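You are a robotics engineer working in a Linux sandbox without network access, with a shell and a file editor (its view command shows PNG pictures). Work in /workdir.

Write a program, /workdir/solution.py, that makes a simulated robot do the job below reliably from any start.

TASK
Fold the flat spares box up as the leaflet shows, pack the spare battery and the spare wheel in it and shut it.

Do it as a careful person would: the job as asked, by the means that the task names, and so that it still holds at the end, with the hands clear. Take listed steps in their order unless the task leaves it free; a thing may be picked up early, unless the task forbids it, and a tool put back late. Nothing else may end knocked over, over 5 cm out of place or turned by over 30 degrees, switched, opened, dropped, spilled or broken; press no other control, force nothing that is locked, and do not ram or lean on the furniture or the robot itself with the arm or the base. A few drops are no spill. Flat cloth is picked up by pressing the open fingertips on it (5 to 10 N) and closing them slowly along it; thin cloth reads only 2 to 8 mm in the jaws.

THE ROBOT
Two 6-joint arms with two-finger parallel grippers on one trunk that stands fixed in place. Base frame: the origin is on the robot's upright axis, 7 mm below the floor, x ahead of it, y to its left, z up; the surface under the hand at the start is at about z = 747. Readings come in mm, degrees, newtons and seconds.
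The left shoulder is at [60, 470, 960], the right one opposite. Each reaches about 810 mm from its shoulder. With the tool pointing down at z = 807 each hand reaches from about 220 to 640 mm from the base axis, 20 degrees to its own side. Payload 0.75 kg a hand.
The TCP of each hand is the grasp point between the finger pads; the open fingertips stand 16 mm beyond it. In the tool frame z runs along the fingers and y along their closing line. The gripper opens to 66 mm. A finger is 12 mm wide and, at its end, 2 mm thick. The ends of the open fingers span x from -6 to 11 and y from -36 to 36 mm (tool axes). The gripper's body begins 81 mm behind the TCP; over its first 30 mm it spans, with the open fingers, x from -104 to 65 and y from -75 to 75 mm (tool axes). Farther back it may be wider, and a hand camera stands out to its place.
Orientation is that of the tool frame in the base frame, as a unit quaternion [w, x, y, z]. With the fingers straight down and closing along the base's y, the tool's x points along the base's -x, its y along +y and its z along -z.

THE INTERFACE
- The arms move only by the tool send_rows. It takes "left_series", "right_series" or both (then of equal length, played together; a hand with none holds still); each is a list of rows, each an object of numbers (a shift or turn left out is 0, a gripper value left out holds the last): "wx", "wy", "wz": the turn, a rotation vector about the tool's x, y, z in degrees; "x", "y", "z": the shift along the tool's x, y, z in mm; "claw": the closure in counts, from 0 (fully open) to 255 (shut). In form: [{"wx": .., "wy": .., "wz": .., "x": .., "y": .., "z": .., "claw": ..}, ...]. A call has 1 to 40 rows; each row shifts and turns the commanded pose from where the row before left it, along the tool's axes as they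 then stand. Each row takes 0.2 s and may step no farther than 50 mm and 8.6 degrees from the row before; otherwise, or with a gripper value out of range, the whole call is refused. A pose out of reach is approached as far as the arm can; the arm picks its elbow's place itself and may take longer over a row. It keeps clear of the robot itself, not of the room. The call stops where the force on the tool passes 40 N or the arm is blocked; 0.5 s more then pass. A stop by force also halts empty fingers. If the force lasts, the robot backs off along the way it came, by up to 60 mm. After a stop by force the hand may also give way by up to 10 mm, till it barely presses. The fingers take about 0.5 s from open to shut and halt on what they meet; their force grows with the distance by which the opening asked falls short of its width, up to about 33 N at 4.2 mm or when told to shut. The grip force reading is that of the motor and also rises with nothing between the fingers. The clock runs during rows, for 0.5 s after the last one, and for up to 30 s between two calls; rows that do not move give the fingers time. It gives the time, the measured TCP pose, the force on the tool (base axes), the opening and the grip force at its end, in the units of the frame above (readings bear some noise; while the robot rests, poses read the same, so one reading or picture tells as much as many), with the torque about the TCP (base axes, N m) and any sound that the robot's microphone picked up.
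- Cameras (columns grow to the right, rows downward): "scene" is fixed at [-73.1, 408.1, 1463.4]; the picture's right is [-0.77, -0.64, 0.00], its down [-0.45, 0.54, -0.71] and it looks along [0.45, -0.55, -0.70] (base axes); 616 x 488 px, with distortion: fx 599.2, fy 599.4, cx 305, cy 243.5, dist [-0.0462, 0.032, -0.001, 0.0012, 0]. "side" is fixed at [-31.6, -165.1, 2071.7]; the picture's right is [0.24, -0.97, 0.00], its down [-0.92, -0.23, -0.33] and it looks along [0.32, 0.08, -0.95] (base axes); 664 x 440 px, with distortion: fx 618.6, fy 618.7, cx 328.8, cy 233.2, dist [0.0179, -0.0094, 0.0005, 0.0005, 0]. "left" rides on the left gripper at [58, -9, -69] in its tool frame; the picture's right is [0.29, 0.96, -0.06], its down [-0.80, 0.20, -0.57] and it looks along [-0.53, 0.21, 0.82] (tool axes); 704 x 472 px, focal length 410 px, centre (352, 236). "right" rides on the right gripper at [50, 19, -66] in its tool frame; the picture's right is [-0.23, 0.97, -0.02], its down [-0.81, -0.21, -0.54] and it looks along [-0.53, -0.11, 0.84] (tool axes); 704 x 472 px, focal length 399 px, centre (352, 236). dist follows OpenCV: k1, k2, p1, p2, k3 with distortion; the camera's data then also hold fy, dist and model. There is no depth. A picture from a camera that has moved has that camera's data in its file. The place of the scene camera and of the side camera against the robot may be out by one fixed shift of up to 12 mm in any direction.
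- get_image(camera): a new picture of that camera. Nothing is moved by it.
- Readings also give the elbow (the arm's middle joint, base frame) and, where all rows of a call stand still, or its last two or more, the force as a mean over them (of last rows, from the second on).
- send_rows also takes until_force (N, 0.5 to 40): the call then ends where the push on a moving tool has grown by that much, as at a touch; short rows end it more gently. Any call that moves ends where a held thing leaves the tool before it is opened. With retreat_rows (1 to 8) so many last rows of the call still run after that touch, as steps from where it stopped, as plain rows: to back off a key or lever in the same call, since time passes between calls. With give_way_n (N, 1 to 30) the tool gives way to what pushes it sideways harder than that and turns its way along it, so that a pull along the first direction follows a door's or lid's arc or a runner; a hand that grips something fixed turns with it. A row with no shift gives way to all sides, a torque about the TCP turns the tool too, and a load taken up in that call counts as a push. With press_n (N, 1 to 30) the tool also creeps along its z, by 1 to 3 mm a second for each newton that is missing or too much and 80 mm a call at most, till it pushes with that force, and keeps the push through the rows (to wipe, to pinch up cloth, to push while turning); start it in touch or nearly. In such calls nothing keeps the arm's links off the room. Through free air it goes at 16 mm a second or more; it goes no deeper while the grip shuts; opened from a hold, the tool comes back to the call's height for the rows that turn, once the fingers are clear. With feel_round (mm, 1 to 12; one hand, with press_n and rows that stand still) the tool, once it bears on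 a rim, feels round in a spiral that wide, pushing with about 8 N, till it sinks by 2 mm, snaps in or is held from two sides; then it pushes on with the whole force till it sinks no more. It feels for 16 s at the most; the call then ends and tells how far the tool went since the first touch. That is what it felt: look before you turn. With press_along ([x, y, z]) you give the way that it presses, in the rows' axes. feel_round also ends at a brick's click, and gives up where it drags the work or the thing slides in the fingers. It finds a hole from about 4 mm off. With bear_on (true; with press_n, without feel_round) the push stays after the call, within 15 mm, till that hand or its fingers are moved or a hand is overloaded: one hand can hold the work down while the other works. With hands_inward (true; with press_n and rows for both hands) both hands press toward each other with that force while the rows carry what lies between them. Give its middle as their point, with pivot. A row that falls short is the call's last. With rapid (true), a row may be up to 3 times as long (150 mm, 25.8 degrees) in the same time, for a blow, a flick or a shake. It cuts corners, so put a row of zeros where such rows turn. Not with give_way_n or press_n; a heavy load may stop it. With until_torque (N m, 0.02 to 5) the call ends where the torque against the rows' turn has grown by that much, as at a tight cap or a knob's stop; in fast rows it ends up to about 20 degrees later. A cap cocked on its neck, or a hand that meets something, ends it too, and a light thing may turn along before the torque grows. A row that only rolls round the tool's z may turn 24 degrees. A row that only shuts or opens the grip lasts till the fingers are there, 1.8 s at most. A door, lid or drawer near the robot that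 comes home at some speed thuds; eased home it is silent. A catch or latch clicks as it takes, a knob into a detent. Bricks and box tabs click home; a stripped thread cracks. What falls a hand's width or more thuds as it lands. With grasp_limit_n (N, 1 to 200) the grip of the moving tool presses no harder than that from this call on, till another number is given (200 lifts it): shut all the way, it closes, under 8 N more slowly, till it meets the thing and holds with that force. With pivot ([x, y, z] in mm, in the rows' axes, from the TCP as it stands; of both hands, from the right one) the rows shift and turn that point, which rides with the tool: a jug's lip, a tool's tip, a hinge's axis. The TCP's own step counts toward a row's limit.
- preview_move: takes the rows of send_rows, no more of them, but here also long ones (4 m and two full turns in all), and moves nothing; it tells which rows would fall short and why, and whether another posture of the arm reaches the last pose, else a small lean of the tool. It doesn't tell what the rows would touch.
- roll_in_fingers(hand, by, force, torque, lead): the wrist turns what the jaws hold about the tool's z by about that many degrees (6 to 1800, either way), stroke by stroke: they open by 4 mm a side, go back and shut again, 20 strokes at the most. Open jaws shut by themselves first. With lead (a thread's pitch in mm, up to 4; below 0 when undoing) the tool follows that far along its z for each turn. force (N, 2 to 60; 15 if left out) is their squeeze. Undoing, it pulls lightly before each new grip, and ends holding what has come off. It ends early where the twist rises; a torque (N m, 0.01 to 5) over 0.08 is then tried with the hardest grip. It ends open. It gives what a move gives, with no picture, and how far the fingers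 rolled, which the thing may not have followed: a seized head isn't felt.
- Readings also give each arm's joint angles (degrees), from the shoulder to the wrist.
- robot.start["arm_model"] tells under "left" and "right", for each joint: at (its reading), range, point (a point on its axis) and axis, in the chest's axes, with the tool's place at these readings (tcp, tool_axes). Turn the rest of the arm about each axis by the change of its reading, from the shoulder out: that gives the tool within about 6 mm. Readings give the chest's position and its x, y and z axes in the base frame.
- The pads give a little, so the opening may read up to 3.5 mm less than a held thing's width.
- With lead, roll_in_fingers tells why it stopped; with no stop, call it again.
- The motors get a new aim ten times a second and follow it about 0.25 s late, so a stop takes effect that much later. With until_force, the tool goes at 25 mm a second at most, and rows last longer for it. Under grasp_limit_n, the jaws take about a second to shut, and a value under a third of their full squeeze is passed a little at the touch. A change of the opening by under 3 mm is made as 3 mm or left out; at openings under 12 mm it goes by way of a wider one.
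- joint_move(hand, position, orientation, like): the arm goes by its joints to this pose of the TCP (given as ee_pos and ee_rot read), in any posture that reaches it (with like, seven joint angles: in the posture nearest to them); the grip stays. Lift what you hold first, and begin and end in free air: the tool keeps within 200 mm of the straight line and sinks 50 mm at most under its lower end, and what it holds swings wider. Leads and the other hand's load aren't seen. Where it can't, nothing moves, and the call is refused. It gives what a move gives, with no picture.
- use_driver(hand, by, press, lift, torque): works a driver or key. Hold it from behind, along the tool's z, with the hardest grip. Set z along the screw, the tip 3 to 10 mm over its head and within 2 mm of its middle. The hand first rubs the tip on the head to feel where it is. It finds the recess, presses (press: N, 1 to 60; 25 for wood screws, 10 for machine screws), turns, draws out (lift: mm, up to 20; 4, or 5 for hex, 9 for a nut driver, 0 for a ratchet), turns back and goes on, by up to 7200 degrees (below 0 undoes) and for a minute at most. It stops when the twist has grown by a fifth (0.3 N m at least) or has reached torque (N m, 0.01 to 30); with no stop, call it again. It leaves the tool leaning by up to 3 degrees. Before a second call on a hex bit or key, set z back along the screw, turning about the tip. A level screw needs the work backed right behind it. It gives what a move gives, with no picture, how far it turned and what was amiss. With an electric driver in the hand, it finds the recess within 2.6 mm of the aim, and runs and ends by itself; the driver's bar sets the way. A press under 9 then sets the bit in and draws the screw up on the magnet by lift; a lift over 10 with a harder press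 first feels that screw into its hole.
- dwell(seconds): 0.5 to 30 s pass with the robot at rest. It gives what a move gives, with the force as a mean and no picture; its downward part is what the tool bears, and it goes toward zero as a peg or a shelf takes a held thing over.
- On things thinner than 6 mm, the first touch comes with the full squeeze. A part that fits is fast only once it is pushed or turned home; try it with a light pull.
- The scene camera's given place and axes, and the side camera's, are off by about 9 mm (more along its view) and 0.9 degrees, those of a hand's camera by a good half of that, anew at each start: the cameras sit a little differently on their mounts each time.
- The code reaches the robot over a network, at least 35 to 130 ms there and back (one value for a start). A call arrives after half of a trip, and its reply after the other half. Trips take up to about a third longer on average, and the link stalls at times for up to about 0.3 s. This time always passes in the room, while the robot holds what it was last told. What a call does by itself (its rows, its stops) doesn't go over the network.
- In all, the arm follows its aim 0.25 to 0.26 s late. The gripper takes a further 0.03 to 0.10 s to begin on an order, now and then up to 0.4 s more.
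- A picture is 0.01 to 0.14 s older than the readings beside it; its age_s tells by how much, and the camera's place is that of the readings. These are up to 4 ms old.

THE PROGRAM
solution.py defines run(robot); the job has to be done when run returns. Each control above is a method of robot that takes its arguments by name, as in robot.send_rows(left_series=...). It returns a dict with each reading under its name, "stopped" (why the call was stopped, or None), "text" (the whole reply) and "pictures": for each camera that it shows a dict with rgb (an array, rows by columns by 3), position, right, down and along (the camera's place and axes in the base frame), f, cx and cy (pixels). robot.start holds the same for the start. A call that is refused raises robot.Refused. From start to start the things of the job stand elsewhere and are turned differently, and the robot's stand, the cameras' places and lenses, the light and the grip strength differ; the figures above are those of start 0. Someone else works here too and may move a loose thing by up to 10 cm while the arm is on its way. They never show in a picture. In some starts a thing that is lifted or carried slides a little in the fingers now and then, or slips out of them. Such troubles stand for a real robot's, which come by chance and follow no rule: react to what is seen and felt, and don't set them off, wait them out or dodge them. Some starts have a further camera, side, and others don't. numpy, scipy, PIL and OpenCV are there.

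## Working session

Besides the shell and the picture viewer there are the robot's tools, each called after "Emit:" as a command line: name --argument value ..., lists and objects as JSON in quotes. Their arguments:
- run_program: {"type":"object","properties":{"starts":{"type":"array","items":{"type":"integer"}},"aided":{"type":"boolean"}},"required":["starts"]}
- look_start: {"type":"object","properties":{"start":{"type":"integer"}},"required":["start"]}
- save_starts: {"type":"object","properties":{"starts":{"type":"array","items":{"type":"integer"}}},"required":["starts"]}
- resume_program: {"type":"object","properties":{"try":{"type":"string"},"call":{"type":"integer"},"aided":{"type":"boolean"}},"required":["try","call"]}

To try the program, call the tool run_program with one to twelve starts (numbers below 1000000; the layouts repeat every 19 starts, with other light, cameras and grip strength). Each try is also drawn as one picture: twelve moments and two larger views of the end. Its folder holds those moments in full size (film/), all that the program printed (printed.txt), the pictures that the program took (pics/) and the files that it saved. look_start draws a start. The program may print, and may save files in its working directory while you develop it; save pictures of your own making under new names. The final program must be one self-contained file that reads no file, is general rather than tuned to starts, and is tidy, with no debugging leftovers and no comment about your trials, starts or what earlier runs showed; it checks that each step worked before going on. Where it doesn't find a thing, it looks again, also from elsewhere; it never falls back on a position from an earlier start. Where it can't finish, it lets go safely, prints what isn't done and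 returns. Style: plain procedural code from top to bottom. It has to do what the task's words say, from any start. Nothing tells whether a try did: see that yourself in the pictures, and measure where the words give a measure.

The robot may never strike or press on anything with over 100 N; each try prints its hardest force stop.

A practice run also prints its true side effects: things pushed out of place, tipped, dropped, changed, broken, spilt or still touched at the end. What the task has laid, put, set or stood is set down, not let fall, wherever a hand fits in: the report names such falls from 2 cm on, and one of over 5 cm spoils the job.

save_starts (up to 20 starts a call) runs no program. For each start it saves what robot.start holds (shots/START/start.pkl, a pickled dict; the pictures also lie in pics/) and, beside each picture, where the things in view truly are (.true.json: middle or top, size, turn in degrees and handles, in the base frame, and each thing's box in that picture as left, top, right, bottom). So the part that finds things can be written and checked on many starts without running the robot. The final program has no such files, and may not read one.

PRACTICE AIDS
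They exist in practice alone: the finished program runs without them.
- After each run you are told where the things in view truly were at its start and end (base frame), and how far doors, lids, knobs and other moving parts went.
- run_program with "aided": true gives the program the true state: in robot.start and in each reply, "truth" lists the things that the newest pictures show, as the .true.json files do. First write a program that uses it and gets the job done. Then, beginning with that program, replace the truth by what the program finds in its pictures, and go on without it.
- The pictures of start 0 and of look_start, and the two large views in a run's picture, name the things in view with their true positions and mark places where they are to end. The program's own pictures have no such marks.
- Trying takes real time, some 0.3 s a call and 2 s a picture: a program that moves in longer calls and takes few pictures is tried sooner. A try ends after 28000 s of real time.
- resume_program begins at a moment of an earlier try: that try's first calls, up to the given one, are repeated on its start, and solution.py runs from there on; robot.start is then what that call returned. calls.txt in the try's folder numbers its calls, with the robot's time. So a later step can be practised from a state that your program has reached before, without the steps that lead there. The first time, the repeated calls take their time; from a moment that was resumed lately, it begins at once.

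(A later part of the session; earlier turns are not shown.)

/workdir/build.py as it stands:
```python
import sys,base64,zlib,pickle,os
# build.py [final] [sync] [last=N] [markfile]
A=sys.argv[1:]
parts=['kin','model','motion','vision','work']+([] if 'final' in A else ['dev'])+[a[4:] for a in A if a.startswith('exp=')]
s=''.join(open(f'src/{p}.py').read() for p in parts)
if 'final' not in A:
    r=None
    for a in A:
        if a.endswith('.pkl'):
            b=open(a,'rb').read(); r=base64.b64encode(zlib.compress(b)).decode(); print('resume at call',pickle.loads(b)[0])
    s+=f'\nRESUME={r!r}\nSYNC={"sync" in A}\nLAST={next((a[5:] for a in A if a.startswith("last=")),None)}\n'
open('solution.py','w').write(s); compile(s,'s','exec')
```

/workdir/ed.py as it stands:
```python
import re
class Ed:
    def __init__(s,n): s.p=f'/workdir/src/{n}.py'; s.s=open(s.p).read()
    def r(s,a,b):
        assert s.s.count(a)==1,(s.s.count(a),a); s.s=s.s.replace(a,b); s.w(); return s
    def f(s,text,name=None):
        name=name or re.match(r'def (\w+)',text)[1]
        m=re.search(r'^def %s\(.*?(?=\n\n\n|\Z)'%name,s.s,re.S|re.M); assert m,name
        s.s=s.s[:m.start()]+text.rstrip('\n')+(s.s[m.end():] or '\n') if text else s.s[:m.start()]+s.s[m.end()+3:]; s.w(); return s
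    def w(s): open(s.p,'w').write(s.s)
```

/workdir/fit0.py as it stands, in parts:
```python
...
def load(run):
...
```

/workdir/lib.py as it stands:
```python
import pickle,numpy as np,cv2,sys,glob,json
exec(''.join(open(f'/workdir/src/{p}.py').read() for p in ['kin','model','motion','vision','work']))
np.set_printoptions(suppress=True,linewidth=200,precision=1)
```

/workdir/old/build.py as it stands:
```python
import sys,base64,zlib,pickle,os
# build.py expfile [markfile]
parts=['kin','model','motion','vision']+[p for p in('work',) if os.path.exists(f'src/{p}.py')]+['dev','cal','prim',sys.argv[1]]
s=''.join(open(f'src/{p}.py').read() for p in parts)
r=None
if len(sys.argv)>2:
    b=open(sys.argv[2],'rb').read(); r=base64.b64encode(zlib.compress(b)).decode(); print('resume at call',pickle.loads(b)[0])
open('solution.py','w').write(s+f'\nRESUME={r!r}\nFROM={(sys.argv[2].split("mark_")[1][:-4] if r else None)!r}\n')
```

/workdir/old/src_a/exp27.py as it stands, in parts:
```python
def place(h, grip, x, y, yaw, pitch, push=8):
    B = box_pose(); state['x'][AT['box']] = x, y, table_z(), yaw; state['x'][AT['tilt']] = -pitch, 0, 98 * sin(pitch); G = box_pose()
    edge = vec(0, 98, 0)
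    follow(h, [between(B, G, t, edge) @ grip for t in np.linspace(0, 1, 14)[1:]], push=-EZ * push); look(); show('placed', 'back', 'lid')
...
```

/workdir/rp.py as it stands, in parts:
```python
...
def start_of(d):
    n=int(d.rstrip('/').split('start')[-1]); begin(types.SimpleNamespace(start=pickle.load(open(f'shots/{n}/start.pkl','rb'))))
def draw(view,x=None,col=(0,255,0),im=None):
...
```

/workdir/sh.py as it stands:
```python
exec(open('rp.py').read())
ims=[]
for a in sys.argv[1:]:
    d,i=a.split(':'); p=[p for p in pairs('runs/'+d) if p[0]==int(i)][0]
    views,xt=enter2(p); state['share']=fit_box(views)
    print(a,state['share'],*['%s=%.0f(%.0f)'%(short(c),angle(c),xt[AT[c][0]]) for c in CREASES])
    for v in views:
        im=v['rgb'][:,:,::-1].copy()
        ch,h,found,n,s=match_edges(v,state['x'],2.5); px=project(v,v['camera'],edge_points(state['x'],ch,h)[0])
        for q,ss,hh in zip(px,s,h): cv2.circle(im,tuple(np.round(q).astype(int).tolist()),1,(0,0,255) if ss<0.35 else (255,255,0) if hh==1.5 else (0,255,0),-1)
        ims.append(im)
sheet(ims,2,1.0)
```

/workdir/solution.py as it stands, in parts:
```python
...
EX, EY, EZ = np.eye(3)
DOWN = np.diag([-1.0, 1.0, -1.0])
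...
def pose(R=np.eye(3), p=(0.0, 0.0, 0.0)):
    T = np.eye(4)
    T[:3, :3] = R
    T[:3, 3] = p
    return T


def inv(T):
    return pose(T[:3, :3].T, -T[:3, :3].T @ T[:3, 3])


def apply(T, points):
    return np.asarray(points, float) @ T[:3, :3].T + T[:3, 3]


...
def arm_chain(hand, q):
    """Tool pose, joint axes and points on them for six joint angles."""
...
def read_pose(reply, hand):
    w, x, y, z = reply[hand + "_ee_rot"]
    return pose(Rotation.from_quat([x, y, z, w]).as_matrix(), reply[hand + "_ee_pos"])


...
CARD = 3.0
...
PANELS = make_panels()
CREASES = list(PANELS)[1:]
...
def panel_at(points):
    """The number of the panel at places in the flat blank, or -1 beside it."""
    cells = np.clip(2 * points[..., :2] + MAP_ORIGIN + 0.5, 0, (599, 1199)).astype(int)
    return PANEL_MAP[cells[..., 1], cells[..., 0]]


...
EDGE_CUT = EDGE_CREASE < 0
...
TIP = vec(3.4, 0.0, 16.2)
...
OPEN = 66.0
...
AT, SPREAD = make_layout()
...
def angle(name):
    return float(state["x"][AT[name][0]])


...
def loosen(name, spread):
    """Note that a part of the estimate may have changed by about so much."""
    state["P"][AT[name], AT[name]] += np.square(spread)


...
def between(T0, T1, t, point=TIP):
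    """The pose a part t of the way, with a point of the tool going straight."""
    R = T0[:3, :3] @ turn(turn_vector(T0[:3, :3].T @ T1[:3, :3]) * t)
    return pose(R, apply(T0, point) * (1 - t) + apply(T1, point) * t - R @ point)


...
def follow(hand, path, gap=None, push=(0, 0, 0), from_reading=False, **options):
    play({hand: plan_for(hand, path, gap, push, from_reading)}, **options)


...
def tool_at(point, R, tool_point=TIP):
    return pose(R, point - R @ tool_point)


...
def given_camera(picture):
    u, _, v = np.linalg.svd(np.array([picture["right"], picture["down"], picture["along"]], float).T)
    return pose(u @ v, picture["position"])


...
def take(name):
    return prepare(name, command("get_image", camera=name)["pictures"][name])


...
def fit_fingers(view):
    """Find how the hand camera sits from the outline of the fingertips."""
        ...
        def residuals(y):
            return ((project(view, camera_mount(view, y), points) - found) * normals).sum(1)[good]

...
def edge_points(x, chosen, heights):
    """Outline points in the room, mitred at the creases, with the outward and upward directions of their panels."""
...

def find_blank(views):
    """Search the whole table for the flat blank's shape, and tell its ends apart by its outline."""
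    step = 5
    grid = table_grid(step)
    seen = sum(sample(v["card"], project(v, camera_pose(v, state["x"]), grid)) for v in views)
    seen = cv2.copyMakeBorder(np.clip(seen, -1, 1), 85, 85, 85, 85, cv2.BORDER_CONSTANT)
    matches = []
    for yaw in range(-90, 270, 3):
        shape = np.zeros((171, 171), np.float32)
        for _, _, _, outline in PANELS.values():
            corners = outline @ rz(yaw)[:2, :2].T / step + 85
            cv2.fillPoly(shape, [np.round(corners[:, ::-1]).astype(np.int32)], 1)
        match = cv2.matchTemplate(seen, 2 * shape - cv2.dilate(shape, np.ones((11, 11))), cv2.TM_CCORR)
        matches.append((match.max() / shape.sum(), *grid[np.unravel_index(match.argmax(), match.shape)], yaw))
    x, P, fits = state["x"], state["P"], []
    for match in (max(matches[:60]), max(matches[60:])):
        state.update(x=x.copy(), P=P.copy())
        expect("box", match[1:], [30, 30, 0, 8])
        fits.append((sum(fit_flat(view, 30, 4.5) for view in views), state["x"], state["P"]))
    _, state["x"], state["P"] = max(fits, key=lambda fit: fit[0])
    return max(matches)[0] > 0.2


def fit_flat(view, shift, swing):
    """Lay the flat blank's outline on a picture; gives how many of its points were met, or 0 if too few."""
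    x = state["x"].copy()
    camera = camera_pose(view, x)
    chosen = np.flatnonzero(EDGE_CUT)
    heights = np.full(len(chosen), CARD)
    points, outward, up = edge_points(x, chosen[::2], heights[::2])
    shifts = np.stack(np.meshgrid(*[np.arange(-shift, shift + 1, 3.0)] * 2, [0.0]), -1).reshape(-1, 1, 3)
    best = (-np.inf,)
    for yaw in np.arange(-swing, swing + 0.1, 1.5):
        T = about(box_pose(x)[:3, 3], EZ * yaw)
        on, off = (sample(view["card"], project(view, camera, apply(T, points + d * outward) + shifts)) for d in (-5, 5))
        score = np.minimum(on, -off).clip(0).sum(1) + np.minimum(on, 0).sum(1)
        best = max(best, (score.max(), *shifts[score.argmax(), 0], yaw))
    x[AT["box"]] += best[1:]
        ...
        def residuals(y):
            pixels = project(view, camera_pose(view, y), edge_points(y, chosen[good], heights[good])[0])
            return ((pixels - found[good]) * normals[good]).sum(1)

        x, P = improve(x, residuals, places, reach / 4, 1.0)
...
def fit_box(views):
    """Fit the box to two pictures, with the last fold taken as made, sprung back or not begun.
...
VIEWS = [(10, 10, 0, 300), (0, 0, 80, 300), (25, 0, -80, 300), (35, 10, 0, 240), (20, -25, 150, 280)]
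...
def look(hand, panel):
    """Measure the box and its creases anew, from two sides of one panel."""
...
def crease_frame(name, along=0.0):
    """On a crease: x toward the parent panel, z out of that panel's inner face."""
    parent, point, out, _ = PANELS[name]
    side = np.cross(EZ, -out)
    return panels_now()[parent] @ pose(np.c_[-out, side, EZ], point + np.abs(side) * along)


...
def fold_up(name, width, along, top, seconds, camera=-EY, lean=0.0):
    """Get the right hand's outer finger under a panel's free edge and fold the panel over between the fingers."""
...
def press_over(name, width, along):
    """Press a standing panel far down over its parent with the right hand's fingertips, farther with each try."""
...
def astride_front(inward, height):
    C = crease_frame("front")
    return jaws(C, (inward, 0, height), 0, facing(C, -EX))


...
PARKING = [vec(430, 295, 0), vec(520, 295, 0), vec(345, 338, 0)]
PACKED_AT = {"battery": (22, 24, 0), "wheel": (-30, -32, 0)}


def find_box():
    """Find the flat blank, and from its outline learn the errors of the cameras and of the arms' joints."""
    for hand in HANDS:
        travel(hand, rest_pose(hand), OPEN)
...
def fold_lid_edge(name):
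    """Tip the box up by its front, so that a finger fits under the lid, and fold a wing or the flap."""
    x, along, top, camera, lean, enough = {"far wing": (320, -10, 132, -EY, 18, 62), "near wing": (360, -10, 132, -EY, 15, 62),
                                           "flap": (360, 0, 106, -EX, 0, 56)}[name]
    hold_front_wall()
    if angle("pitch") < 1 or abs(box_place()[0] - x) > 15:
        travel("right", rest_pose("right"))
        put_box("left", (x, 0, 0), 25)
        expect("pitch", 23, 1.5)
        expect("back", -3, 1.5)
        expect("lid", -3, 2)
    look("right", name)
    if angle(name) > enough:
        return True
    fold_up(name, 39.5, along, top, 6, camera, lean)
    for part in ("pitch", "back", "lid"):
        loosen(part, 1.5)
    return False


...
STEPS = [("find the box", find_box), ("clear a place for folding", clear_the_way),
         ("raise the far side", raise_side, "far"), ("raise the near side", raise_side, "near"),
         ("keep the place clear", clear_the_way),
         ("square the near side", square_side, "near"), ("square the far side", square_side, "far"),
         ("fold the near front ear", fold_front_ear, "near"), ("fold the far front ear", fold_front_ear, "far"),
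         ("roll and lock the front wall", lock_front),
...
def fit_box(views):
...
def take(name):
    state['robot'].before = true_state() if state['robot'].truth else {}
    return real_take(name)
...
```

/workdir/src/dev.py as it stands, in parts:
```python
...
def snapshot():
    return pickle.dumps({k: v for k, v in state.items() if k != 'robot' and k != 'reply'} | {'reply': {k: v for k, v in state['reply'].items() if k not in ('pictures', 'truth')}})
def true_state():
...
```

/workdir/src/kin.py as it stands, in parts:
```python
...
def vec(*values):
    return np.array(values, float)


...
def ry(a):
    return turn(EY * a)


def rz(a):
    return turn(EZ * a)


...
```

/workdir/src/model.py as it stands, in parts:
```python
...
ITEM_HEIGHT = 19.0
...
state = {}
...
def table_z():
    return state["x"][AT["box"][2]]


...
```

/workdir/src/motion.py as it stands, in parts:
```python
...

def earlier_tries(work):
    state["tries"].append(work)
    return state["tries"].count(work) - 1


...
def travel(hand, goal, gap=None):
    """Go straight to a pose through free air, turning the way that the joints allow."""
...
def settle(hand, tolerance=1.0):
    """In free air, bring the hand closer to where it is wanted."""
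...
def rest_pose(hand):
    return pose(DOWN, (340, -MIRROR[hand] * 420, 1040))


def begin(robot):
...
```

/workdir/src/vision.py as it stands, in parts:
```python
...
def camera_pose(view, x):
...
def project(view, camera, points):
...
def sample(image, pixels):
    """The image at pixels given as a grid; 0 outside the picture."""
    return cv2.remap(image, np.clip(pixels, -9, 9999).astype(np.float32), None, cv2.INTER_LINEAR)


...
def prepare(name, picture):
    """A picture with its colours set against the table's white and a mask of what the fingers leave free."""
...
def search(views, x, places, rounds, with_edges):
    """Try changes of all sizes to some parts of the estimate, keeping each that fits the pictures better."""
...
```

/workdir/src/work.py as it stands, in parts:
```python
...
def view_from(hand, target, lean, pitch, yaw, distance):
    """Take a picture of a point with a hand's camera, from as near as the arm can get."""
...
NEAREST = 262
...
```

```bash
cd /workdir && for r in 51 66; do sed -n '/^== 1 /,/^== 2 /p' runs/071_start$r/trace.txt | grep -v settle | cut -d'|' -f1 | sed 's/[a-z_]*>//' | tr '\n' ';'; echo; echo; done; sed -n '/^== 18 /,/^== 19 /p' runs/071_start55/trace.txt | grep -v settle | cut -d'|' -f1 | sed 's/[a-z_]*>//' | tr '\n' ';'
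cat > pics.py <<'E'
import glob,cv2,numpy as np,re,sys
ims=[]
for a in sys.argv[1:]:
    d,a,b=a.split(':'); a,b=int(a),int(b)
    L=[l for l in open(f'runs/{d}/calls.txt')]
    idx=[int(re.match(r'\D*(\d+)',l)[1]) for l in L if 'get_image' in l]
    P=sorted(glob.glob(f'runs/{d}/pics/*.png')); P=[p for p in P if not p.split('/')[-1].startswith('000')]
    for i,p in zip(idx[-len(P):],P):
      if a<=i<=b:
        im=cv2.resize(cv2.imread(p),(282,189),interpolation=cv2.INTER_AREA); cv2.putText(im,f'{d[-3:]} #{i}',(5,20),0,0.6,(0,0,255),2); ims.append(im)
while len(ims)%5: ims.append(ims[0]*0)
cv2.imwrite('m.png',np.vstack([np.hstack(ims[k:k+5]) for k in range(0,len(ims),5)]))
E
python3 pics.py 071_start51:48:75 071_start66:48:75
```

```text
== 1 clear a place for folding;#31 view_from>travel l g66/0 F(-9,7,-6) m(-1,3,0) ;#33 view_from>travel l g66/0 F(-11,16,-9) m(0,0,0) ;#35 view_from>travel l g66/0 F(2,-3,4) m(2,-5,3) ;#37 view_from>travel l g66/0 F(-10,11,0) m(0,0,0) ;#39 arrive>travel l g56/0 F(-14,14,0) m(-1,2,-1) ;#40 carry>arrive l g56/0 F(2,-3,2) m(0,0,-2) ;#43 carry>arrive l g56/0 F(0,0,4) m(-1,1,-2) ;#44 carry>stay l g34/16 F(0,1,2) m(-2,1,-3) ;#45 clear_the_way>carry l g34/16 F(2,-2,3) m(1,-2,3) ;#46 clear_the_way>carry l g34/16 F(3,-1,3) m(-1,-1,2) ;#47 let_go>stay l g52/0 F(3,-2,4) m(0,-1,2) ;#48 let_go>shift_hand l g52/0 F(-2,1,-7) m(-2,-1,-2) ;#49 view_from>travel l g66/0 F(-10,8,-6) m(-1,1,-1) ;#51 view_from>travel l g66/0 F(-11,18,-8) m(-3,0,0) ;#53 view_from>travel l g66/0 F(6,-12,0) m(1,-1,3) ;#55 view_from>travel l g66/0 F(2,-4,4) m(0,-1,0) ;#57 arrive>travel l g66/0 F(-6,10,2) m(-1,0,-1) ;#58 carry>arrive l g66/0 F(2,-4,4) m(0,1,1) ;#63 carry>arrive l g66/0 F(-2,2,4) m(-1,0,-2) ;#64 carry>stay l g1/0 F(-3,6,3) m(0,0,-3) ;#65 withdraw>shift_hand r g66/0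 F(-1,1,-4) m(-1,1,2) ;#66 withdraw>travel r g66/0 F(-1,0,-4) m(0,1,2) ;#67 let_go>stay l g1/0 F(-3,6,2) m(0,0,-3) ;#68 let_go>shift_hand l g1/0 F(-1,1,-7) m(-1,0,-3) ;#69 withdraw>shift_hand l g1/0 F(0,2,-6) m(-1,1,-1) ;#70 withdraw>travel l g1/0 F(-1,0,-6) m(1,-3,0) ;#71 view_from>travel l g66/0 F(-10,8,-6) m(0,0,-1) ;#73 view_from>travel l g66/0 F(3,-2,4) m(1,-1,0) ;#75 view_from>travel l g66/0 F(2,-3,3) m(-2,1,2) ;#77 arrive>travel l g66/0 F(-9,10,0) m(-1,1,0) ;#78 carry>arrive l g66/0 F(3,-4,4) m(2,0,0) ;#83 carry>arrive l g66/0 F(-1,1,4) m(0,2,-1) ;#84 carry>stay l g50/16 F(-3,5,2) m(-1,2,-3) ;#85 clear_the_way>carry l g50/15 F(-7,1,3) m(-5,1,-3) ;#86 clear_the_way>carry l g50/16 F(-6,1,5) m(-4,2,-3) ;#87 let_go>stay l g65/0 F(-6,1,3) m(-4,2,-3) ;#88 let_go>shift_hand l g65/0 F(-3,1,-6) m(0,1,0) ;#89 view_from>travel l g65/0 F(-1,2,-7) m(1,0,3) ;#91 withdraw>shift_hand l g65/0 F(3,0,-3) m(1,0,3) ;#92 withdraw>travel l g65/0 F(9,-3,4) m(0,-1,1) ;== 2 raise the far side;

== 1 clear a place for folding;#32 view_from>travel l g66/0 F(-9,8,-6) m(-1,2,-1) ;#34 view_from>travel l g66/0 F(-11,18,-9) m(1,0,1) ;#36 view_from>travel l g66/0 F(7,-9,-1) m(0,0,1) ;#38 view_from>travel l g66/0 F(-7,7,1) m(1,-1,0) ;#40 arrive>travel l g56/0 F(-8,6,2) m(-1,-1,0) ;#41 carry>arrive l g56/0 F(3,-2,3) m(0,0,-2) ;#46 carry>arrive l g56/0 F(2,-2,4) m(0,3,0) ;#47 carry>stay l g33/16 F(0,-1,2) m(-1,4,-2) ;#48 clear_the_way>carry l g33/15 F(2,-2,3) m(-3,1,0) ;#49 clear_the_way>carry l g33/15 F(-3,2,5) m(-4,2,-2) ;#50 let_go>stay l g51/0 F(-1,1,0) m(-4,2,-2) ;#51 let_go>shift_hand l g51/0 F(-2,1,-7) m(2,1,1) ;#52 view_from>travel l g66/0 F(-8,8,-5) m(0,0,0) ;#54 view_from>travel l g66/0 F(-11,17,-9) m(1,1,0) ;#56 view_from>travel l g66/0 F(3,-10,-1) m(-1,-1,1) ;#58 view_from>travel l g66/0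 F(0,-2,4) m(-2,1,0) ;#60 arrive>travel l g66/0 F(-5,8,2) m(-1,1,1) ;#61 carry>arrive l g66/0 F(3,-2,3) m(2,1,2) ;#66 carry>arrive l g66/0 F(-4,5,4) m(1,-1,1) ;#67 carry>stay l g0/0 F(-3,4,2) m(2,-2,1) ;#68 withdraw>shift_hand r g66/0 F(-9,-2,-6) m(0,-1,-1) ;#69 withdraw>travel r g66/0 F(-8,-1,-6) m(0,-1,-1) ;#70 let_go>stay l g0/0 F(-4,5,2) m(2,-2,1) ;#71 let_go>shift_hand l g0/0 F(-3,2,-7) m(0,-1,-1) ;#72 withdraw>shift_hand l g0/0 F(-2,1,-7) m(0,-1,0) ;#73 withdraw>travel l g0/0 F(0,-1,-6) m(1,0,0) ;#74 view_from>travel l g66/0 F(-9,7,-5) m(0,1,0) ;#76 view_from>travel l g66/0 F(6,-10,-1) m(0,-1,1) ;#78 view_from>travel l g66/0 F(0,-1,4) m(-1,0,0) ;#80 arrive>travel l g66/0 F(-6,7,2) m(0,0,0) ;#81 carry>arrive l g66/0 F(1,-2,4) m(1,0,0) ;#85 carry>arrive l g66/0 F(-2,4,3) m(-2,2,0) ;#86 carry>stay l g51/19 F(1,-1,4) m(-1,1,-1) ;#87 clear_the_way>carry l g51/19 F(-8,3,3) m(-5,1,-3) ;#88 clear_the_way>carry l g51/19 F(-11,4,7) m(-5,1,-1) ;#89 let_go>stay l g66/0 F(2,-2,0) m(-5,1,-1) ;#90 let_go>shift_hand l g66/0 F(-2,1,-6) m(2,-1,-2) ;#91 view_from>travel l g66/0 F(-1,0,-5) m(2,-1,-1) ;#93 withdraw>shift_hand l g66/0 F(5,-4,-2) m(1,-2,2) ;#94 withdraw>travel l g66/0 F(10,-3,5) m(-1,-1,1) ;== 2 raise the far side;

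== 18 pack the battery;#680 withdraw>shift_hand r g0/26 F(0,0,-6) m(0,-1,0) ;#681 withdraw>travel r g0/26 F(1,0,-5) m(0,-1,0) ;#682 view_from>travel l g66/0 F(8,-10,0) m(1,-1,0) ;#684 view_from>travel l g66/0 F(8,-8,2) m(0,-1,1) ;#686 view_from>travel l g66/0 F(-11,7,-6) m(0,1,-1) ;#688 view_from>travel l g66/0 F(10,-6,0) m(-1,-1,-1) ;#690 view_from>travel l g66/0 F(-8,4,0) m(-1,1,-1) ;#692 arrive>travel l g56/0 F(-8,4,1) m(-2,-1,0) ;#693 carry>arrive l g56/0 F(3,-2,3) m(0,0,1) ;#697 carry>arrive l g56/0 F(1,-1,4) m(-1,-1,0) ;#698 carry>stay l g0/6 F(-5,2,3) m(-2,-1,-1) ;#699 withdraw>shift_hand r g0/26 F(1,0,-6) m(0,-1,0) ;#700 withdraw>travel r g0/26 F(0,0,-6) m(0,-1,0) ;#701 let_go>stay l g0/6 F(-5,2,3) m(-2,-1,-1) ;#702 let_go>shift_hand l g0/6 F(-1,1,-7) m(0,0,-1) ;#703 withdraw>shift_hand l g0/6 F(-1,1,-6) m(-1,1,-2) ;#704 withdraw>travel l g0/6 F(0,0,-6) m(0,-1,-1) ;#705 withdraw>shift_hand r g0/26 F(2,0,-5) m(0,-1,0) ;#706 withdraw>travel r g0/26 F(1,0,-6) m(0,-1,0) ;#707 view_from>travel l g66/0 F(-6,8,-2) m(-1,3,2) ;#709 view_from>travel l g66/0 F(9,-9,1) m(-1,-2,-1) ;#711 view_from>travel l g66/0 F(-11,7,-6) m(0,-1,0) ;#713 view_from>travel l g66/0 F(10,-2,-1) m(0,1,0) ;#715 view_from>travel l g66/0 F(-8,2,1) m(-1,0,0) ;#717 arrive>travel l g56/0 F(-9,3,2) m(-1,1,0) ;#718 carry>arrive l g56/0 F(4,0,4) m(1,1,0) ;#720 carry>arrive l g56/0 F(1,0,5) m(-1,0,-1) ;#721 carry>stay l g33/16 F(5,-1,4) m(-1,-1,-1) ;#722 pack>carry l g33/17 F(2,-2,3) m(-1,0,0) ;#723 pack>carry l g33/16 F(-1,2,3) m(-2,1,-1) ;#724 let_go>stay l g51/0 F(1,0,4) m(-2,-1,-1) ;#725 let_go>shift_hand l g51/0 F(-1,2,-5) m(0,-2,0) ;#726 view_from>travel l g66/0 F(0,0,-5) m(1,-2,1) ;== 19 pack the wheel;
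```

View /workdir/m.png

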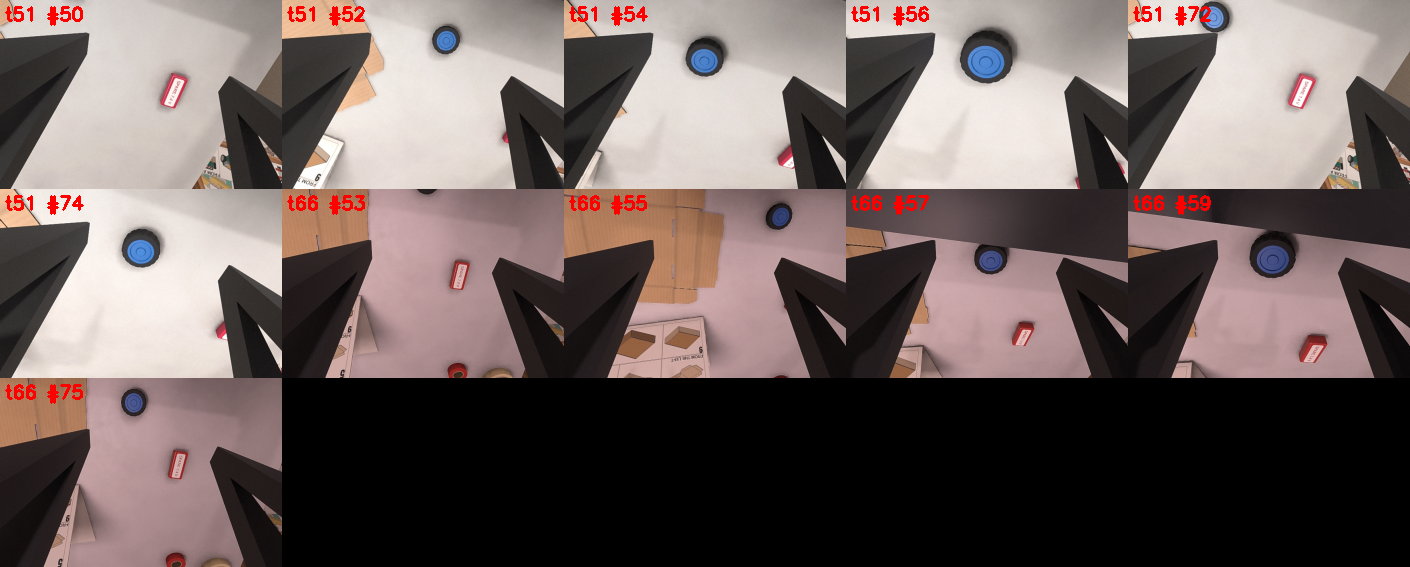

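```bash
cd /workdir && python3 - <<'E'
from ed import *
e=Ed('work')
e.r('''        x, y, yaw = state["items"][item]
        view = view_from("left", vec(x, y, table_z() + ITEM_HEIGHT), 0, 0, -yaw, distance)
''','''        x, y, yaw = state["items"][item]
        lean = np.interp(x, [NEAREST - 45, NEAREST], [20, 0])
        view = view_from("left", vec(x, y, table_z() + ITEM_HEIGHT), 0, lean, -yaw, distance)
''')
e.r('''    lean = np.interp(place[0], [NEAREST - 45, NEAREST], [20, 0])
''','')
E
python3 - <<'E'
exec(open('rp.py').read())
import os
ims=[]
for n in sorted(map(int,os.listdir('shots'))):
    begin(types.SimpleNamespace(start=pickle.load(open(f'shots/{n}/start.pkl','rb'))))
    L=None
    for f in glob.glob(f'shots/{n}/pics/*.true.json'):
        j=json.load(open(f)); j=j if isinstance(j,list) else j.get('things',j)
        for t in j:
            if isinstance(t,dict) and 'leaflet' in t['name']: L=t
    if not L: continue
    R=rz(L['yaw']+90)@ry(20); c=np.array(L['centre'])
    u,w=np.meshgrid(np.arange(190,-190,-2.),np.arange(160,-160,-2.))
    g=c+np.stack([0*u-15,u,w],-1)@R.T
    best=None
    for cam in state['fixed']:
        v=prepare(cam,state['reply']['pictures'][cam])
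        im=sample(v['colour'],project(v,camera_pose(v,state['x']),g))[:,:,::-1]
        sc=(im.max(2)>0.45).mean()
        if best is None or sc>best[0]: best=(sc,im)
    im=np.clip(best[1]*200,0,255).astype(np.uint8).copy(); cv2.putText(im,str(n),(3,15),0,0.5,(0,0,255),1); ims.append((best[0],n,im))
ims=[i for _,_,i in sorted(sorted(ims,key=lambda t:-t[0])[:21],key=lambda t:t[1])]
while len(ims)%7: ims.append(ims[0]*0)
cv2.imwrite('m.png',np.vstack([np.hstack(ims[k:k+7]) for k in range(0,len(ims),7)]))
E
```

```text
(no output)
```

View /workdir/m.png

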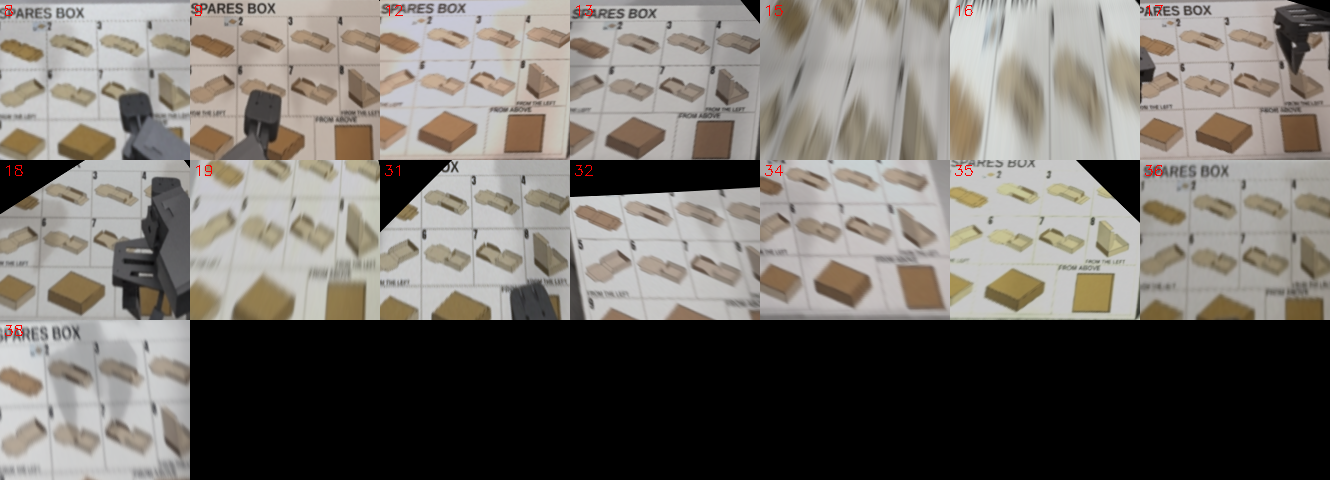

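```bash
cd /workdir && python3 - <<'E'
import glob,re
for d in sorted(glob.glob('runs/06[8]_*')+glob.glob('runs/07[01]_*')):
    t=open(d+'/trace.txt').read(); o=open(d+'/out.txt').read()
    def part(a,b,s=t): 
        m=re.search(r'== %d .*?(== %d |\Z)'%(a,b),s,re.S); return m[0]
    def vals(k,s): return [int(v) for v in re.findall(r' %s=(-?\d+)'%k,s)]
    nw,fw=vals('nw',part(15,16)),vals('fw',part(16,17))
    print(d[5:], 'nw max',max(nw),re.findall(r'nw=\S+',part(15,16,o))[-1:],'fw max',max(fw),re.findall(r'fw=\S+',part(16,17,o))[-1:],'rim9',vals('rim',part(9,10))[-2:],'later',[(k,vals('rim',part(k,k+1))[-1]) for k in range(10,21) if vals('rim',part(k,k+1))], re.findall(r'bias.*',o)[0])
E
```

```text
068_start1 nw max 158 ['nw=94'] fw max 156 ['fw=92(94)'] rim9 [81, 90] later [(20, 88)] bias [ 0.5  0.8 -1.2 -0.4]
068_start11 nw max 156 ['nw=93'] fw max 154 ['fw=90(92)'] rim9 [89, 92] later [(15, 91), (20, 89)] bias [ 4.8  5.9 -1.3  0.4]
068_start12 nw max 154 ['nw=91'] fw max 161 ['fw=94(97)'] rim9 [83, 88] later [] bias [-8.4 -0.2 -0.8 -0.3]
068_start17 nw max 150 ['nw=88(90)'] fw max 150 ['fw=90'] rim9 [86, 88] later [(17, 87)] bias [-1.   0.8 -0.7  0.2]
068_start18 nw max 154 ['nw=91'] fw max 158 ['fw=93(95)'] rim9 [86, 88] later [] bias [-1.6 -3.  -0.7 -0.9]
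068_start7 nw max 153 ['nw=91'] fw max 157 ['fw=93(95)'] rim9 [87, 90] later [(20, 86)] bias [-1.3  1.7 -0.7  0.3]
070_start38 nw max 153 ['nw=90'] fw max 164 ['fw=95(98)'] rim9 [81, 89] later [(20, 87)] bias [-3.2 -1.8 -0.6 -0.3]
070_start41 nw max 154 ['nw=91'] fw max 157 ['fw=92(94)'] rim9 [83, 89] later [(20, 88)] bias [-2.8 -0.2 -0.7  0.1]
070_start42 nw max 153 ['nw=90'] fw max 159 ['fw=93(95)'] rim9 [89, 92] later [(17, 90)] bias [-1.1  0.4 -0.8  0.1]
070_start43 nw max 153 ['nw=91'] fw max 156 ['fw=91(93)'] rim9 [87, 92] later [(17, 90)] bias [ 0.2 -4.6 -1.1 -0.4]
070_start44 nw max 156 ['nw=93'] fw max 158 ['fw=93(95)'] rim9 [86, 92] later [(16, 91), (20, 89)] bias [ 4.3 -0.6 -0.2 -0.3]
070_start47 nw max 152 ['nw=91'] fw max 157 ['fw=92(94)'] rim9 [86, 88] later [(17, 86)] bias [1.6 0.5 0.5 0.5]
070_start48 nw max 154 ['nw=92'] fw max 154 ['fw=90(92)'] rim9 [88, 93] later [(12, 91), (17, 89)] bias [-0.5 -2.1 -0.8 -0.4]
070_start52 nw max 153 ['nw=91'] fw max 155 ['fw=92(94)'] rim9 [86, 92] later [(17, 91)] bias [-0.5  5.1 -0.2  0.3]
070_start53 nw max 154 ['nw=91'] fw max 155 ['fw=92(94)'] rim9 [84, 89] later [(20, 87)] bias [ 1.4  2.4 -0.1  0.4]
070_start54 nw max 155 ['nw=91'] fw max 157 ['fw=93(95)'] rim9 [80, 84] later [(10, 86)] bias [ 0.7  0.2 -2.   0.7]
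071_start46 nw max 153 ['nw=91'] fw max 156 ['fw=92(93)'] rim9 [89, 90] later [(17, 89)] bias [ 0.9 -4.4 -0.2 -1. ]
071_start51 nw max 154 ['nw=91'] fw max 152 ['fw=89(91)'] rim9 [90, 93] later [(15, 91), (20, 90)] bias [-3.8  2.1 -1.   0.1]
071_start55 nw max 153 ['nw=90'] fw max 154 ['fw=91(93)'] rim9 [83, 88] later [(10, 90), (15, 88)] bias [-3.6 -0.6 -0.4  0.1]
071_start57 nw max 151 ['nw=90'] fw max 163 ['fw=95(97)'] rim9 [85, 92] later [] bias [-3.8 -2.3 -0.9 -0.5]
071_start59 nw max 153 ['nw=91'] fw max 162 ['fw=95(97)'] rim9 [86, 90] later [(20, 88)] bias [-2.4 -1.5 -0.1 -1. ]
071_start66 nw max 156 ['nw=92'] fw max 152 ['fw=89'] rim9 [84, 87] later [] bias [ 0.7 -1.2 -0.7  0.5]
```

```bash
cd /workdir && cp -r src src_071 && sed -i 's/earlier_tries/attempts_before/g; s/state\["tries"\]/state["attempts"]/g' src/*.py && python3 - <<'E'
from ed import *
e=Ed('kin')
e.r('''import re

import numpy as np
import cv2
''','''"""Fold the flat spares box up in the leaflet's order, pack the battery and the wheel in it, and shut it.

The box is modelled as stiff panels joined by creases. Before and after each piece of work a hand camera fits that
model to two pictures, so every move starts from what is seen and every step is checked. The steps are listed in
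STEPS, near the end. Lengths are in mm, angles in degrees and forces in newtons.
"""
import re

import cv2
import numpy as np
''')
e.r('''HANDS = ("left", "right")
''','''
# ---------------------------------------------------------------- geometry and the arms

HANDS = ("left", "right")
''')
e=Ed('model')
e.r('''def box_pose(x=None):''','''def forget():
    """Begin the estimate afresh, with only a rough height for the table."""
    state.update(x=np.zeros(len(SPREAD)), P=np.diag(SPREAD ** 2))
    state["x"][AT["box"][2]] = ROUGH_TABLE_HEIGHT


def box_pose(x=None):''')
e.r('''state = {}
''','''ROUGH_TABLE_HEIGHT = 742.0
state = {}
''')
e=Ed('motion')
e.f('''def begin(robot):
    start = robot.start
    state.update(robot=robot, reply=start, clicks=0, attempts=[], items={},
                 fixed=[name for name in ("scene", "side") if name in start["pictures"]])
    forget()
    for hand in HANDS:
        T = read_pose(start, hand)
        state[hand] = dict(
            want=T,  # the true pose that the hand is to have
            aim=pose(DOWN, T[:3, 3] + 6.5 * EZ),  # the commanded pose, from which the hand sags
            way=np.zeros(6),  # which way each joint last moved
            trim=np.zeros(4),  # corrections to the dead bands and the sag
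            doubt=np.diag([2.0] * 3 + [0.2] * 3 + [0.03, 0.15, 0.08, 0.02]) ** 2,  # covariance of aim and trim
            lead=np.zeros(3),  # how far the aim is set ahead against a load
            gap=OPEN,
            grip=None,  # the hand's pose in the box frame while it holds a wall
            mount=inv(T) @ given_camera(start["pictures"][hand]))
''')
e.f('''def attempts_before(work):
    """Count an attempt at a piece of work; gives how many went before it."""
    state["attempts"].append(work)
    return state["attempts"].count(work) - 1
''')
e=Ed('vision')
e.r('''    quality = np.sum(np.abs(residuals(x)) < 1.2) / len(points)
    if quality > 0.6:
        state.update(x=x, P=P)
    return quality
''','''    if np.sum(np.abs(residuals(x)) < 1.2) > 0.6 * len(points):
        state.update(x=x, P=P)
''')
e=Ed('work')
e.r('''(20, -25, 150, 280)]
''','''(20, -25, 150, 280)]
WIDE_VIEWS = [(25, 0, -80, 380), (20, 15, 0, 380)]
''')
e.f('''def look(hand, panel):
    """Measure the box and its creases anew, from two sides of one panel, or failing that from farther off."""
    loosen("box", [8, 8, 0, 2])
    for name in CREASES[3:]:
        loosen(name, 1.2 if abs(angle(name)) > 8 else 0.3)
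    target = apply(box_pose(), PANELS[panel][1] * (0.5, 0.85, 0) + 20 * EZ)
    for ways in (VIEWS[:2] if hand == "left" else VIEWS[1::-1], WIDE_VIEWS):
        if fit_box([view_from(hand, target, *way) for way in ways]):
            return
        loosen("box", [35, 35, 0, 8])
        for name in CREASES:
            loosen(name, abs(angle(name)) / 12)
    raise RuntimeError("the box does not look as it should")
''')
e.r('''    for hand in HANDS:
        travel(hand, rest_pose(hand), OPEN)
        settle(hand)
        fit_fingers(take(hand))
    views = [take(name) for name in state["fixed"]]
''','''    forget()
    for hand in HANDS:
        travel(hand, rest_pose(hand), OPEN)
        settle(hand)
        fit_fingers(take(hand))
    views = [take(name) for name in state["fixed"]]
    if attempts_before("finding"):
        for hand, y in (("left", 50), ("right", -100), ("right", -300)):
            views.append(view_from(hand, vec(380, y, table_z()), *WIDE_VIEWS[1]))
            travel(hand, rest_pose(hand))
''')
e.r('''def press_over(name, width, along):
    """Press a standing panel far down over its parent with the right hand's fingertips, farther with each try."""
    C = crease_frame(name, along)
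    top = min(160, 151 + 4 * attempts_before(name))
''','''def press_over(name, width, along, least=151):
    """Press a standing panel far down over its parent with the right fingertips, farther each time it is needed."""
    C = crease_frame(name, along)
    top = min(160, least + 4 * attempts_before(name))
''')
e.r('press_over(wing, 39.6, 15)','press_over(wing, 39.6, 15, 148 if side == "far" else 151)')
e.r('''        except (RuntimeError, state["robot"].Refused) as fault:''','''        except (RuntimeError, ValueError, cv2.error, state["robot"].Refused) as fault:''')
E
python3 build.py final; awk 'length>120 {print FILENAME":"FNR": "$0}' src/{kin,model,motion,vision,work}.py; sed -n '/^def play/,/^def follow/p' src/motion.py; python3 - <<'E'
import ast,re
s=open('/workdir/solution.py').read(); t=ast.parse(s)
for n in t.body:
    names=[n.name] if isinstance(n,ast.FunctionDef) else [x.id for a in getattr(n,'targets',[]) for x in ast.walk(a) if isinstance(x,ast.Name)]
    for k in names:
        if len(re.findall(r'\b%s\b'%k,s))<2: print('unused',k)
    if isinstance(n,ast.FunctionDef):
        st={x.id for x in ast.walk(n) if isinstance(x,ast.Name) and isinstance(x.ctx,ast.Store)}|{a.arg for a in n.args.args}
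        ld={x.id for x in ast.walk(n) if isinstance(x,ast.Name) and isinstance(x.ctx,ast.Load)}
        if st-ld-{'_'}: print(n.name,st-ld)
print([n.name for n in t.body if isinstance(n,ast.FunctionDef) and not ast.get_docstring(n) and n.end_lineno-n.lineno>2])
E
```

```text
src/motion.py:66:     return arm_chain(hand, q - state["x"][AT[hand + " joints"]] - (0.15 + arm["trim"][3]) * load + band * arm["way"] + give)[0]
src/motion.py:154:     stops = [tool_at(apply(between(start, goal, t), TIP), arm_chain(hand, q0 + (q1 - q0) * t)[0][:3, :3]) for t in (0.33, 0.67)]
src/vision.py:78:     dark = (cv2.morphologyEx(view["light"], cv2.MORPH_CLOSE, np.ones((9, 9))) < 0.3) & (cv2.blur(view["yellow"], (5, 5)) < 0.05)
src/vision.py:137:     contrast = sample(dark, np.clip(pixels - 5 * normals, 0, limit)) - sample(dark, np.clip(pixels + 5 * normals, 0, limit))
src/vision.py:203:         on, off = (sample(view["card"], project(view, camera, apply(T, points + d * outward) + shifts)) for d in (-5, 5))
src/vision.py:251:     chosen = chosen[~np.any(behind & (panel_at(local + rays * part[..., None]) == np.arange(len(back))[:, None]), axis=0)]
src/vision.py:268:     response = np.select([heights[:, None] == CARD / 2, ((heights == CARD) & ~EDGE_CUT[chosen])[:, None]], [ripple, valley], step)
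src/vision.py:306:             return np.concatenate([((project(view, camera_pose(view, y), edge_points(y, chosen, heights)[0]) - found) * normals).sum(1)[use]
src/work.py:242:     """With one fingertip on the flat side wall, catch the end of its back ear with the other and bend it up a little."""
src/work.py:415:         follow("left", [astride_front(3.3, z) for z in np.linspace(7, 2, 10)], push=np.outer(np.linspace(4, 20, 10), -EZ))
src/work.py:485:     """With the right hand behind the box, hold the lid nearly shut with one finger and bend its flap in with the other."""
src/work.py:641:     x, along, top, camera, lean, enough = {"far wing": (320, -10, 132, -EY, 18, 62), "near wing": (360, -10, 132, -EY, 15, 62),
def play(plans, carrying=False, **options):
    """Move one or both hands. Card that leaves the fingers is no fault unless a thing is being carried."""
    while any(plans.values()):
        plans = {hand: in_short_steps(state[hand]["aim"], plan) for hand, plan in plans.items() if plan}
        count = min(40, max(map(len, plans.values())))
        rows = {hand + "_series": [row_to(hand, *plan[min(k, len(plan) - 1)]) for k in range(count)]
                for hand, plan in plans.items()}
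        reply = state["reply"] = command("send_rows", **rows, **options)
        let_slip = re.search(r"stopped in row (\d+).*held thing left", reply["text"])
        if let_slip and not carrying:
            for hand in HANDS:
                plans[hand] = plans.get(hand, [])[int(let_slip[1]) - 1:] or [(state[hand]["aim"], state[hand]["gap"])]
                take_aim_as_read(hand)
            continue
        astray = [hand for hand in HANDS if reply["stopped"] or hand + " hand out of reach" in reply["text"]]
        for hand in astray:
            take_aim_as_read(hand)
            state[hand].update(want=tool_now(hand), lead=np.zeros(3))
        if astray:
            raise RuntimeError(reply["stopped"] or "the %s hand fell short" % astray[0])
        plans = {hand: plan[count:] for hand, plan in plans.items()}


def follow(hand, path, gap=None, push=(0, 0, 0), from_reading=False, **options):
fit_flat {'up'}
unused run
['pose', 'make_panel_map', 'make_layout', 'box_pose', 'reachable', 'gravity_load', 'line', 'aim_for', 'in_short_steps', 'row_to', 'path_through', 'begin', 'camera_pose', 'project', 'picture_normals', 'find_items', 'arrive', 'let_go', 'withdraw', 'grip_wall', 'hold_front_wall', 'drag_box', 'turn_ear_in', 'press_lid', 'clear_the_way', 'raise_side', 'square_side', 'fold_front_ear', 'lock_front', 'fold_back_ear', 'square_wing', 'raise_back', 'pack', 'shut_lid', 'see_through', 'run']
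```

```bash
cd /workdir && python3 - <<'E'
from ed import *
import re
def doc(e_name,name,text):
    s=open(f'src/{e_name}.py').read()
    s,n=re.subn(r'(?m)^(def %s\(.*\):\n)'%name,lambda m:m[1]+'    """%s"""\n'%text,s); assert n==1,name
    open(f'src/{e_name}.py','w').write(s)
e=Ed('motion')
e.r('''    return arm_chain(hand, q - state["x"][AT[hand + " joints"]] - (0.15 + arm["trim"][3]) * load + band * arm["way"] + give)[0]
''','''    sag = (0.15 + arm["trim"][3]) * load
    return arm_chain(hand, q - state["x"][AT[hand + " joints"]] - sag + band * arm["way"] + give)[0]
''')
e.r('''    stops = [tool_at(apply(between(start, goal, t), TIP), arm_chain(hand, q0 + (q1 - q0) * t)[0][:3, :3]) for t in (0.33, 0.67)]
''','''    stops = [tool_at(apply(between(start, goal, t), TIP), arm_chain(hand, q0 + (q1 - q0) * t)[0][:3, :3])
             for t in (0.33, 0.67)]
''')
e=Ed('vision')
e.r('''    dark = (cv2.morphologyEx(view["light"], cv2.MORPH_CLOSE, np.ones((9, 9))) < 0.3) & (cv2.blur(view["yellow"], (5, 5)) < 0.05)
    view["clear"] = cv2.erode(view["free"] * ~dark, np.ones((7, 7)))
''','''    dark = cv2.morphologyEx(view["light"], cv2.MORPH_CLOSE, np.ones((9, 9))) < 0.3
    robot_parts = dark & (cv2.blur(view["yellow"], (5, 5)) < 0.05)
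    view["clear"] = cv2.erode(view["free"] * ~robot_parts, np.ones((7, 7)))
''')
e.r('''    contrast = sample(dark, np.clip(pixels - 5 * normals, 0, limit)) - sample(dark, np.clip(pixels + 5 * normals, 0, limit))
    x[places[3:]] += shifts[np.minimum(contrast, 0.3).sum(1).argmax()]
''','''    inside, outside = (sample(dark, np.clip(pixels + d * normals, 0, limit)) for d in (-5, 5))
    x[places[3:]] += shifts[np.minimum(inside - outside, 0.3).sum(1).argmax()]
''')
e.r('''    points, outward, up = edge_points(x, chosen[::2], heights[::2])''','''    points, outward, _ = edge_points(x, chosen[::2], heights[::2])''')
e.r('''        on, off = (sample(view["card"], project(view, camera, apply(T, points + d * outward) + shifts)) for d in (-5, 5))
''','''        on, off = (sample(view["card"], project(view, camera, apply(T, points + d * outward) + shifts))
                   for d in (-5, 5))
''')
e.r('''    chosen = chosen[~np.any(behind & (panel_at(local + rays * part[..., None]) == np.arange(len(back))[:, None]), axis=0)]
''','''    covered = panel_at(local + rays * part[..., None]) == np.arange(len(back))[:, None]
    chosen = chosen[~np.any(behind & covered, axis=0)]
''')
e.r('''    response = np.select([heights[:, None] == CARD / 2, ((heights == CARD) & ~EDGE_CUT[chosen])[:, None]], [ripple, valley], step)
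''','''    cut_face, inside_of_fold = heights == CARD / 2, (heights == CARD) & ~EDGE_CUT[chosen]
    response = np.select([cut_face[:, None], inside_of_fold[:, None]], [ripple, valley], step)
''')
e.r('''def find_blank(views):''','''def edge_misses(view, x, chosen, heights, found, normals):
    """By how many pixels outline points miss the edges found for them."""
    pixels = project(view, camera_pose(view, x), edge_points(x, chosen, heights)[0])
    return ((pixels - found) * normals).sum(1)


def find_blank(views):''')
e.r('''            return np.concatenate([((project(view, camera_pose(view, y), edge_points(y, chosen, heights)[0]) - found) * normals).sum(1)[use]
                                   for view, (chosen, heights, found, normals, _), use in zip(views, matches, good)])
''','''            return np.concatenate([edge_misses(view, y, *match[:4])[use]
                                   for view, match, use in zip(views, matches, good)])
''')
e.r('''            pixels = project(view, camera_pose(view, y), edge_points(y, chosen[good], heights[good])[0])
            return ((pixels - found[good]) * normals[good]).sum(1)
''','''            return edge_misses(view, y, chosen[good], heights[good], found[good], normals[good])
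''')
e=Ed('work')
e.r('With one fingertip on the flat side wall, catch the end of its back ear with the other and bend it up a little.','With one fingertip on the flat side wall, catch its back ear with the other and bend it up a little.')
e.r('''        follow("left", [astride_front(3.3, z) for z in np.linspace(7, 2, 10)], push=np.outer(np.linspace(4, 20, 10), -EZ))
''','''        pushes = np.outer(np.linspace(4, 20, 10), -EZ)
        follow("left", [astride_front(3.3, z) for z in np.linspace(7, 2, 10)], push=pushes)
''')
e.r('With the right hand behind the box, hold the lid nearly shut with one finger and bend its flap in with the other.','Back the box with the right hand, hold the lid down with one left finger and bend its flap in with the other.')
e.r('''    x, along, top, camera, lean, enough = {"far wing": (320, -10, 132, -EY, 18, 62), "near wing": (360, -10, 132, -EY, 15, 62),
                                           "flap": (360, 0, 106, -EX, 0, 56)}[name]
''','''    x, enough, way = LID_EDGES[name]
''')
e.r('''    fold_up(name, 39.5, along, top, 6, camera, lean)''','''    fold_up(name, width=39.5, seconds=6, **way)''')
e.r('''PACKED_AT = {"battery": (22, 24, 0), "wheel": (-30, -32, 0)}
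''','''PACKED_AT = {"battery": (22, 24, 0), "wheel": (-30, -32, 0)}
# The box's x, the angle that counts as folded, and the way to fold. The flap is bent less: its spring holds the lid.
LID_EDGES = {"far wing": (320, 62, dict(along=-10, top=132, lean=18)),
             "near wing": (360, 62, dict(along=-10, top=132, lean=15)),
             "flap": (360, 56, dict(along=0, top=106, camera=-EX))}
''')
for f,n,t in [
 ('motion','gravity_load',"The torque of the arm's own weight at each joint, in N m."),
 ('motion','aim_for','The pose to command so that the joints truly stand at q while the fingertips push with a force.'),
 ('motion','in_short_steps','Split the steps that are too long for one row.'),
 ('vision','picture_normals','The pixels of outline points, and which way is outward from each in the picture.'),
 ('work','find_items','Seek the battery and the wheel from one place after another, and at last with the fixed cameras.'),
 ('work','arrive','Come down on a pose from above, correcting the hand just before it gets there.'),
 ('work','turn_ear_in','Take an ear of a standing side wall from above and swing it into the box.'),
 ('work','clear_the_way','Set the battery and the wheel aside if they lie where the box is to be folded.'),
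 ('work','raise_side','Lift the flat wall by its ear till a finger fits under it, then fold it up.'),
 ('work','lock_front','The wall is locked once it stands, both tabs have clicked and its rim has been pressed home.'),
 ('work','see_through','Repeat a step till it finds its work done, backing off after each fault; tells if it got there.')]:
    doc(f,n,t)
E
python3 build.py final; awk 'length>120' solution.py; wc -l solution.py; python3 sh.py 068_start7:773 | cut -c1-120
python3 - <<'E'
import pickle,numpy as np
# injected faults for two short checks
n,k,s=pickle.load(open('/workdir/runs/071_start57/mark_16.pkl','rb')); s=pickle.loads(s); s['attempts']=s.pop('tries'); s['x'][[0,1,3]]+=[60,-70,12]
pickle.dump((n,k,pickle.dumps(s)),open('/workdir/runs/071_start57/inj.pkl','wb'))
E
python3 build.py runs/071_start57/inj.pkl
```

```text
1698 solution.py
068_start7:773 0.7380952380952381 front=90(89) rim=90(88) inner=90(91) back=40(40) lid=22(3) flap=65(65) ns=89(89) nfe=8
resume at call 660
```

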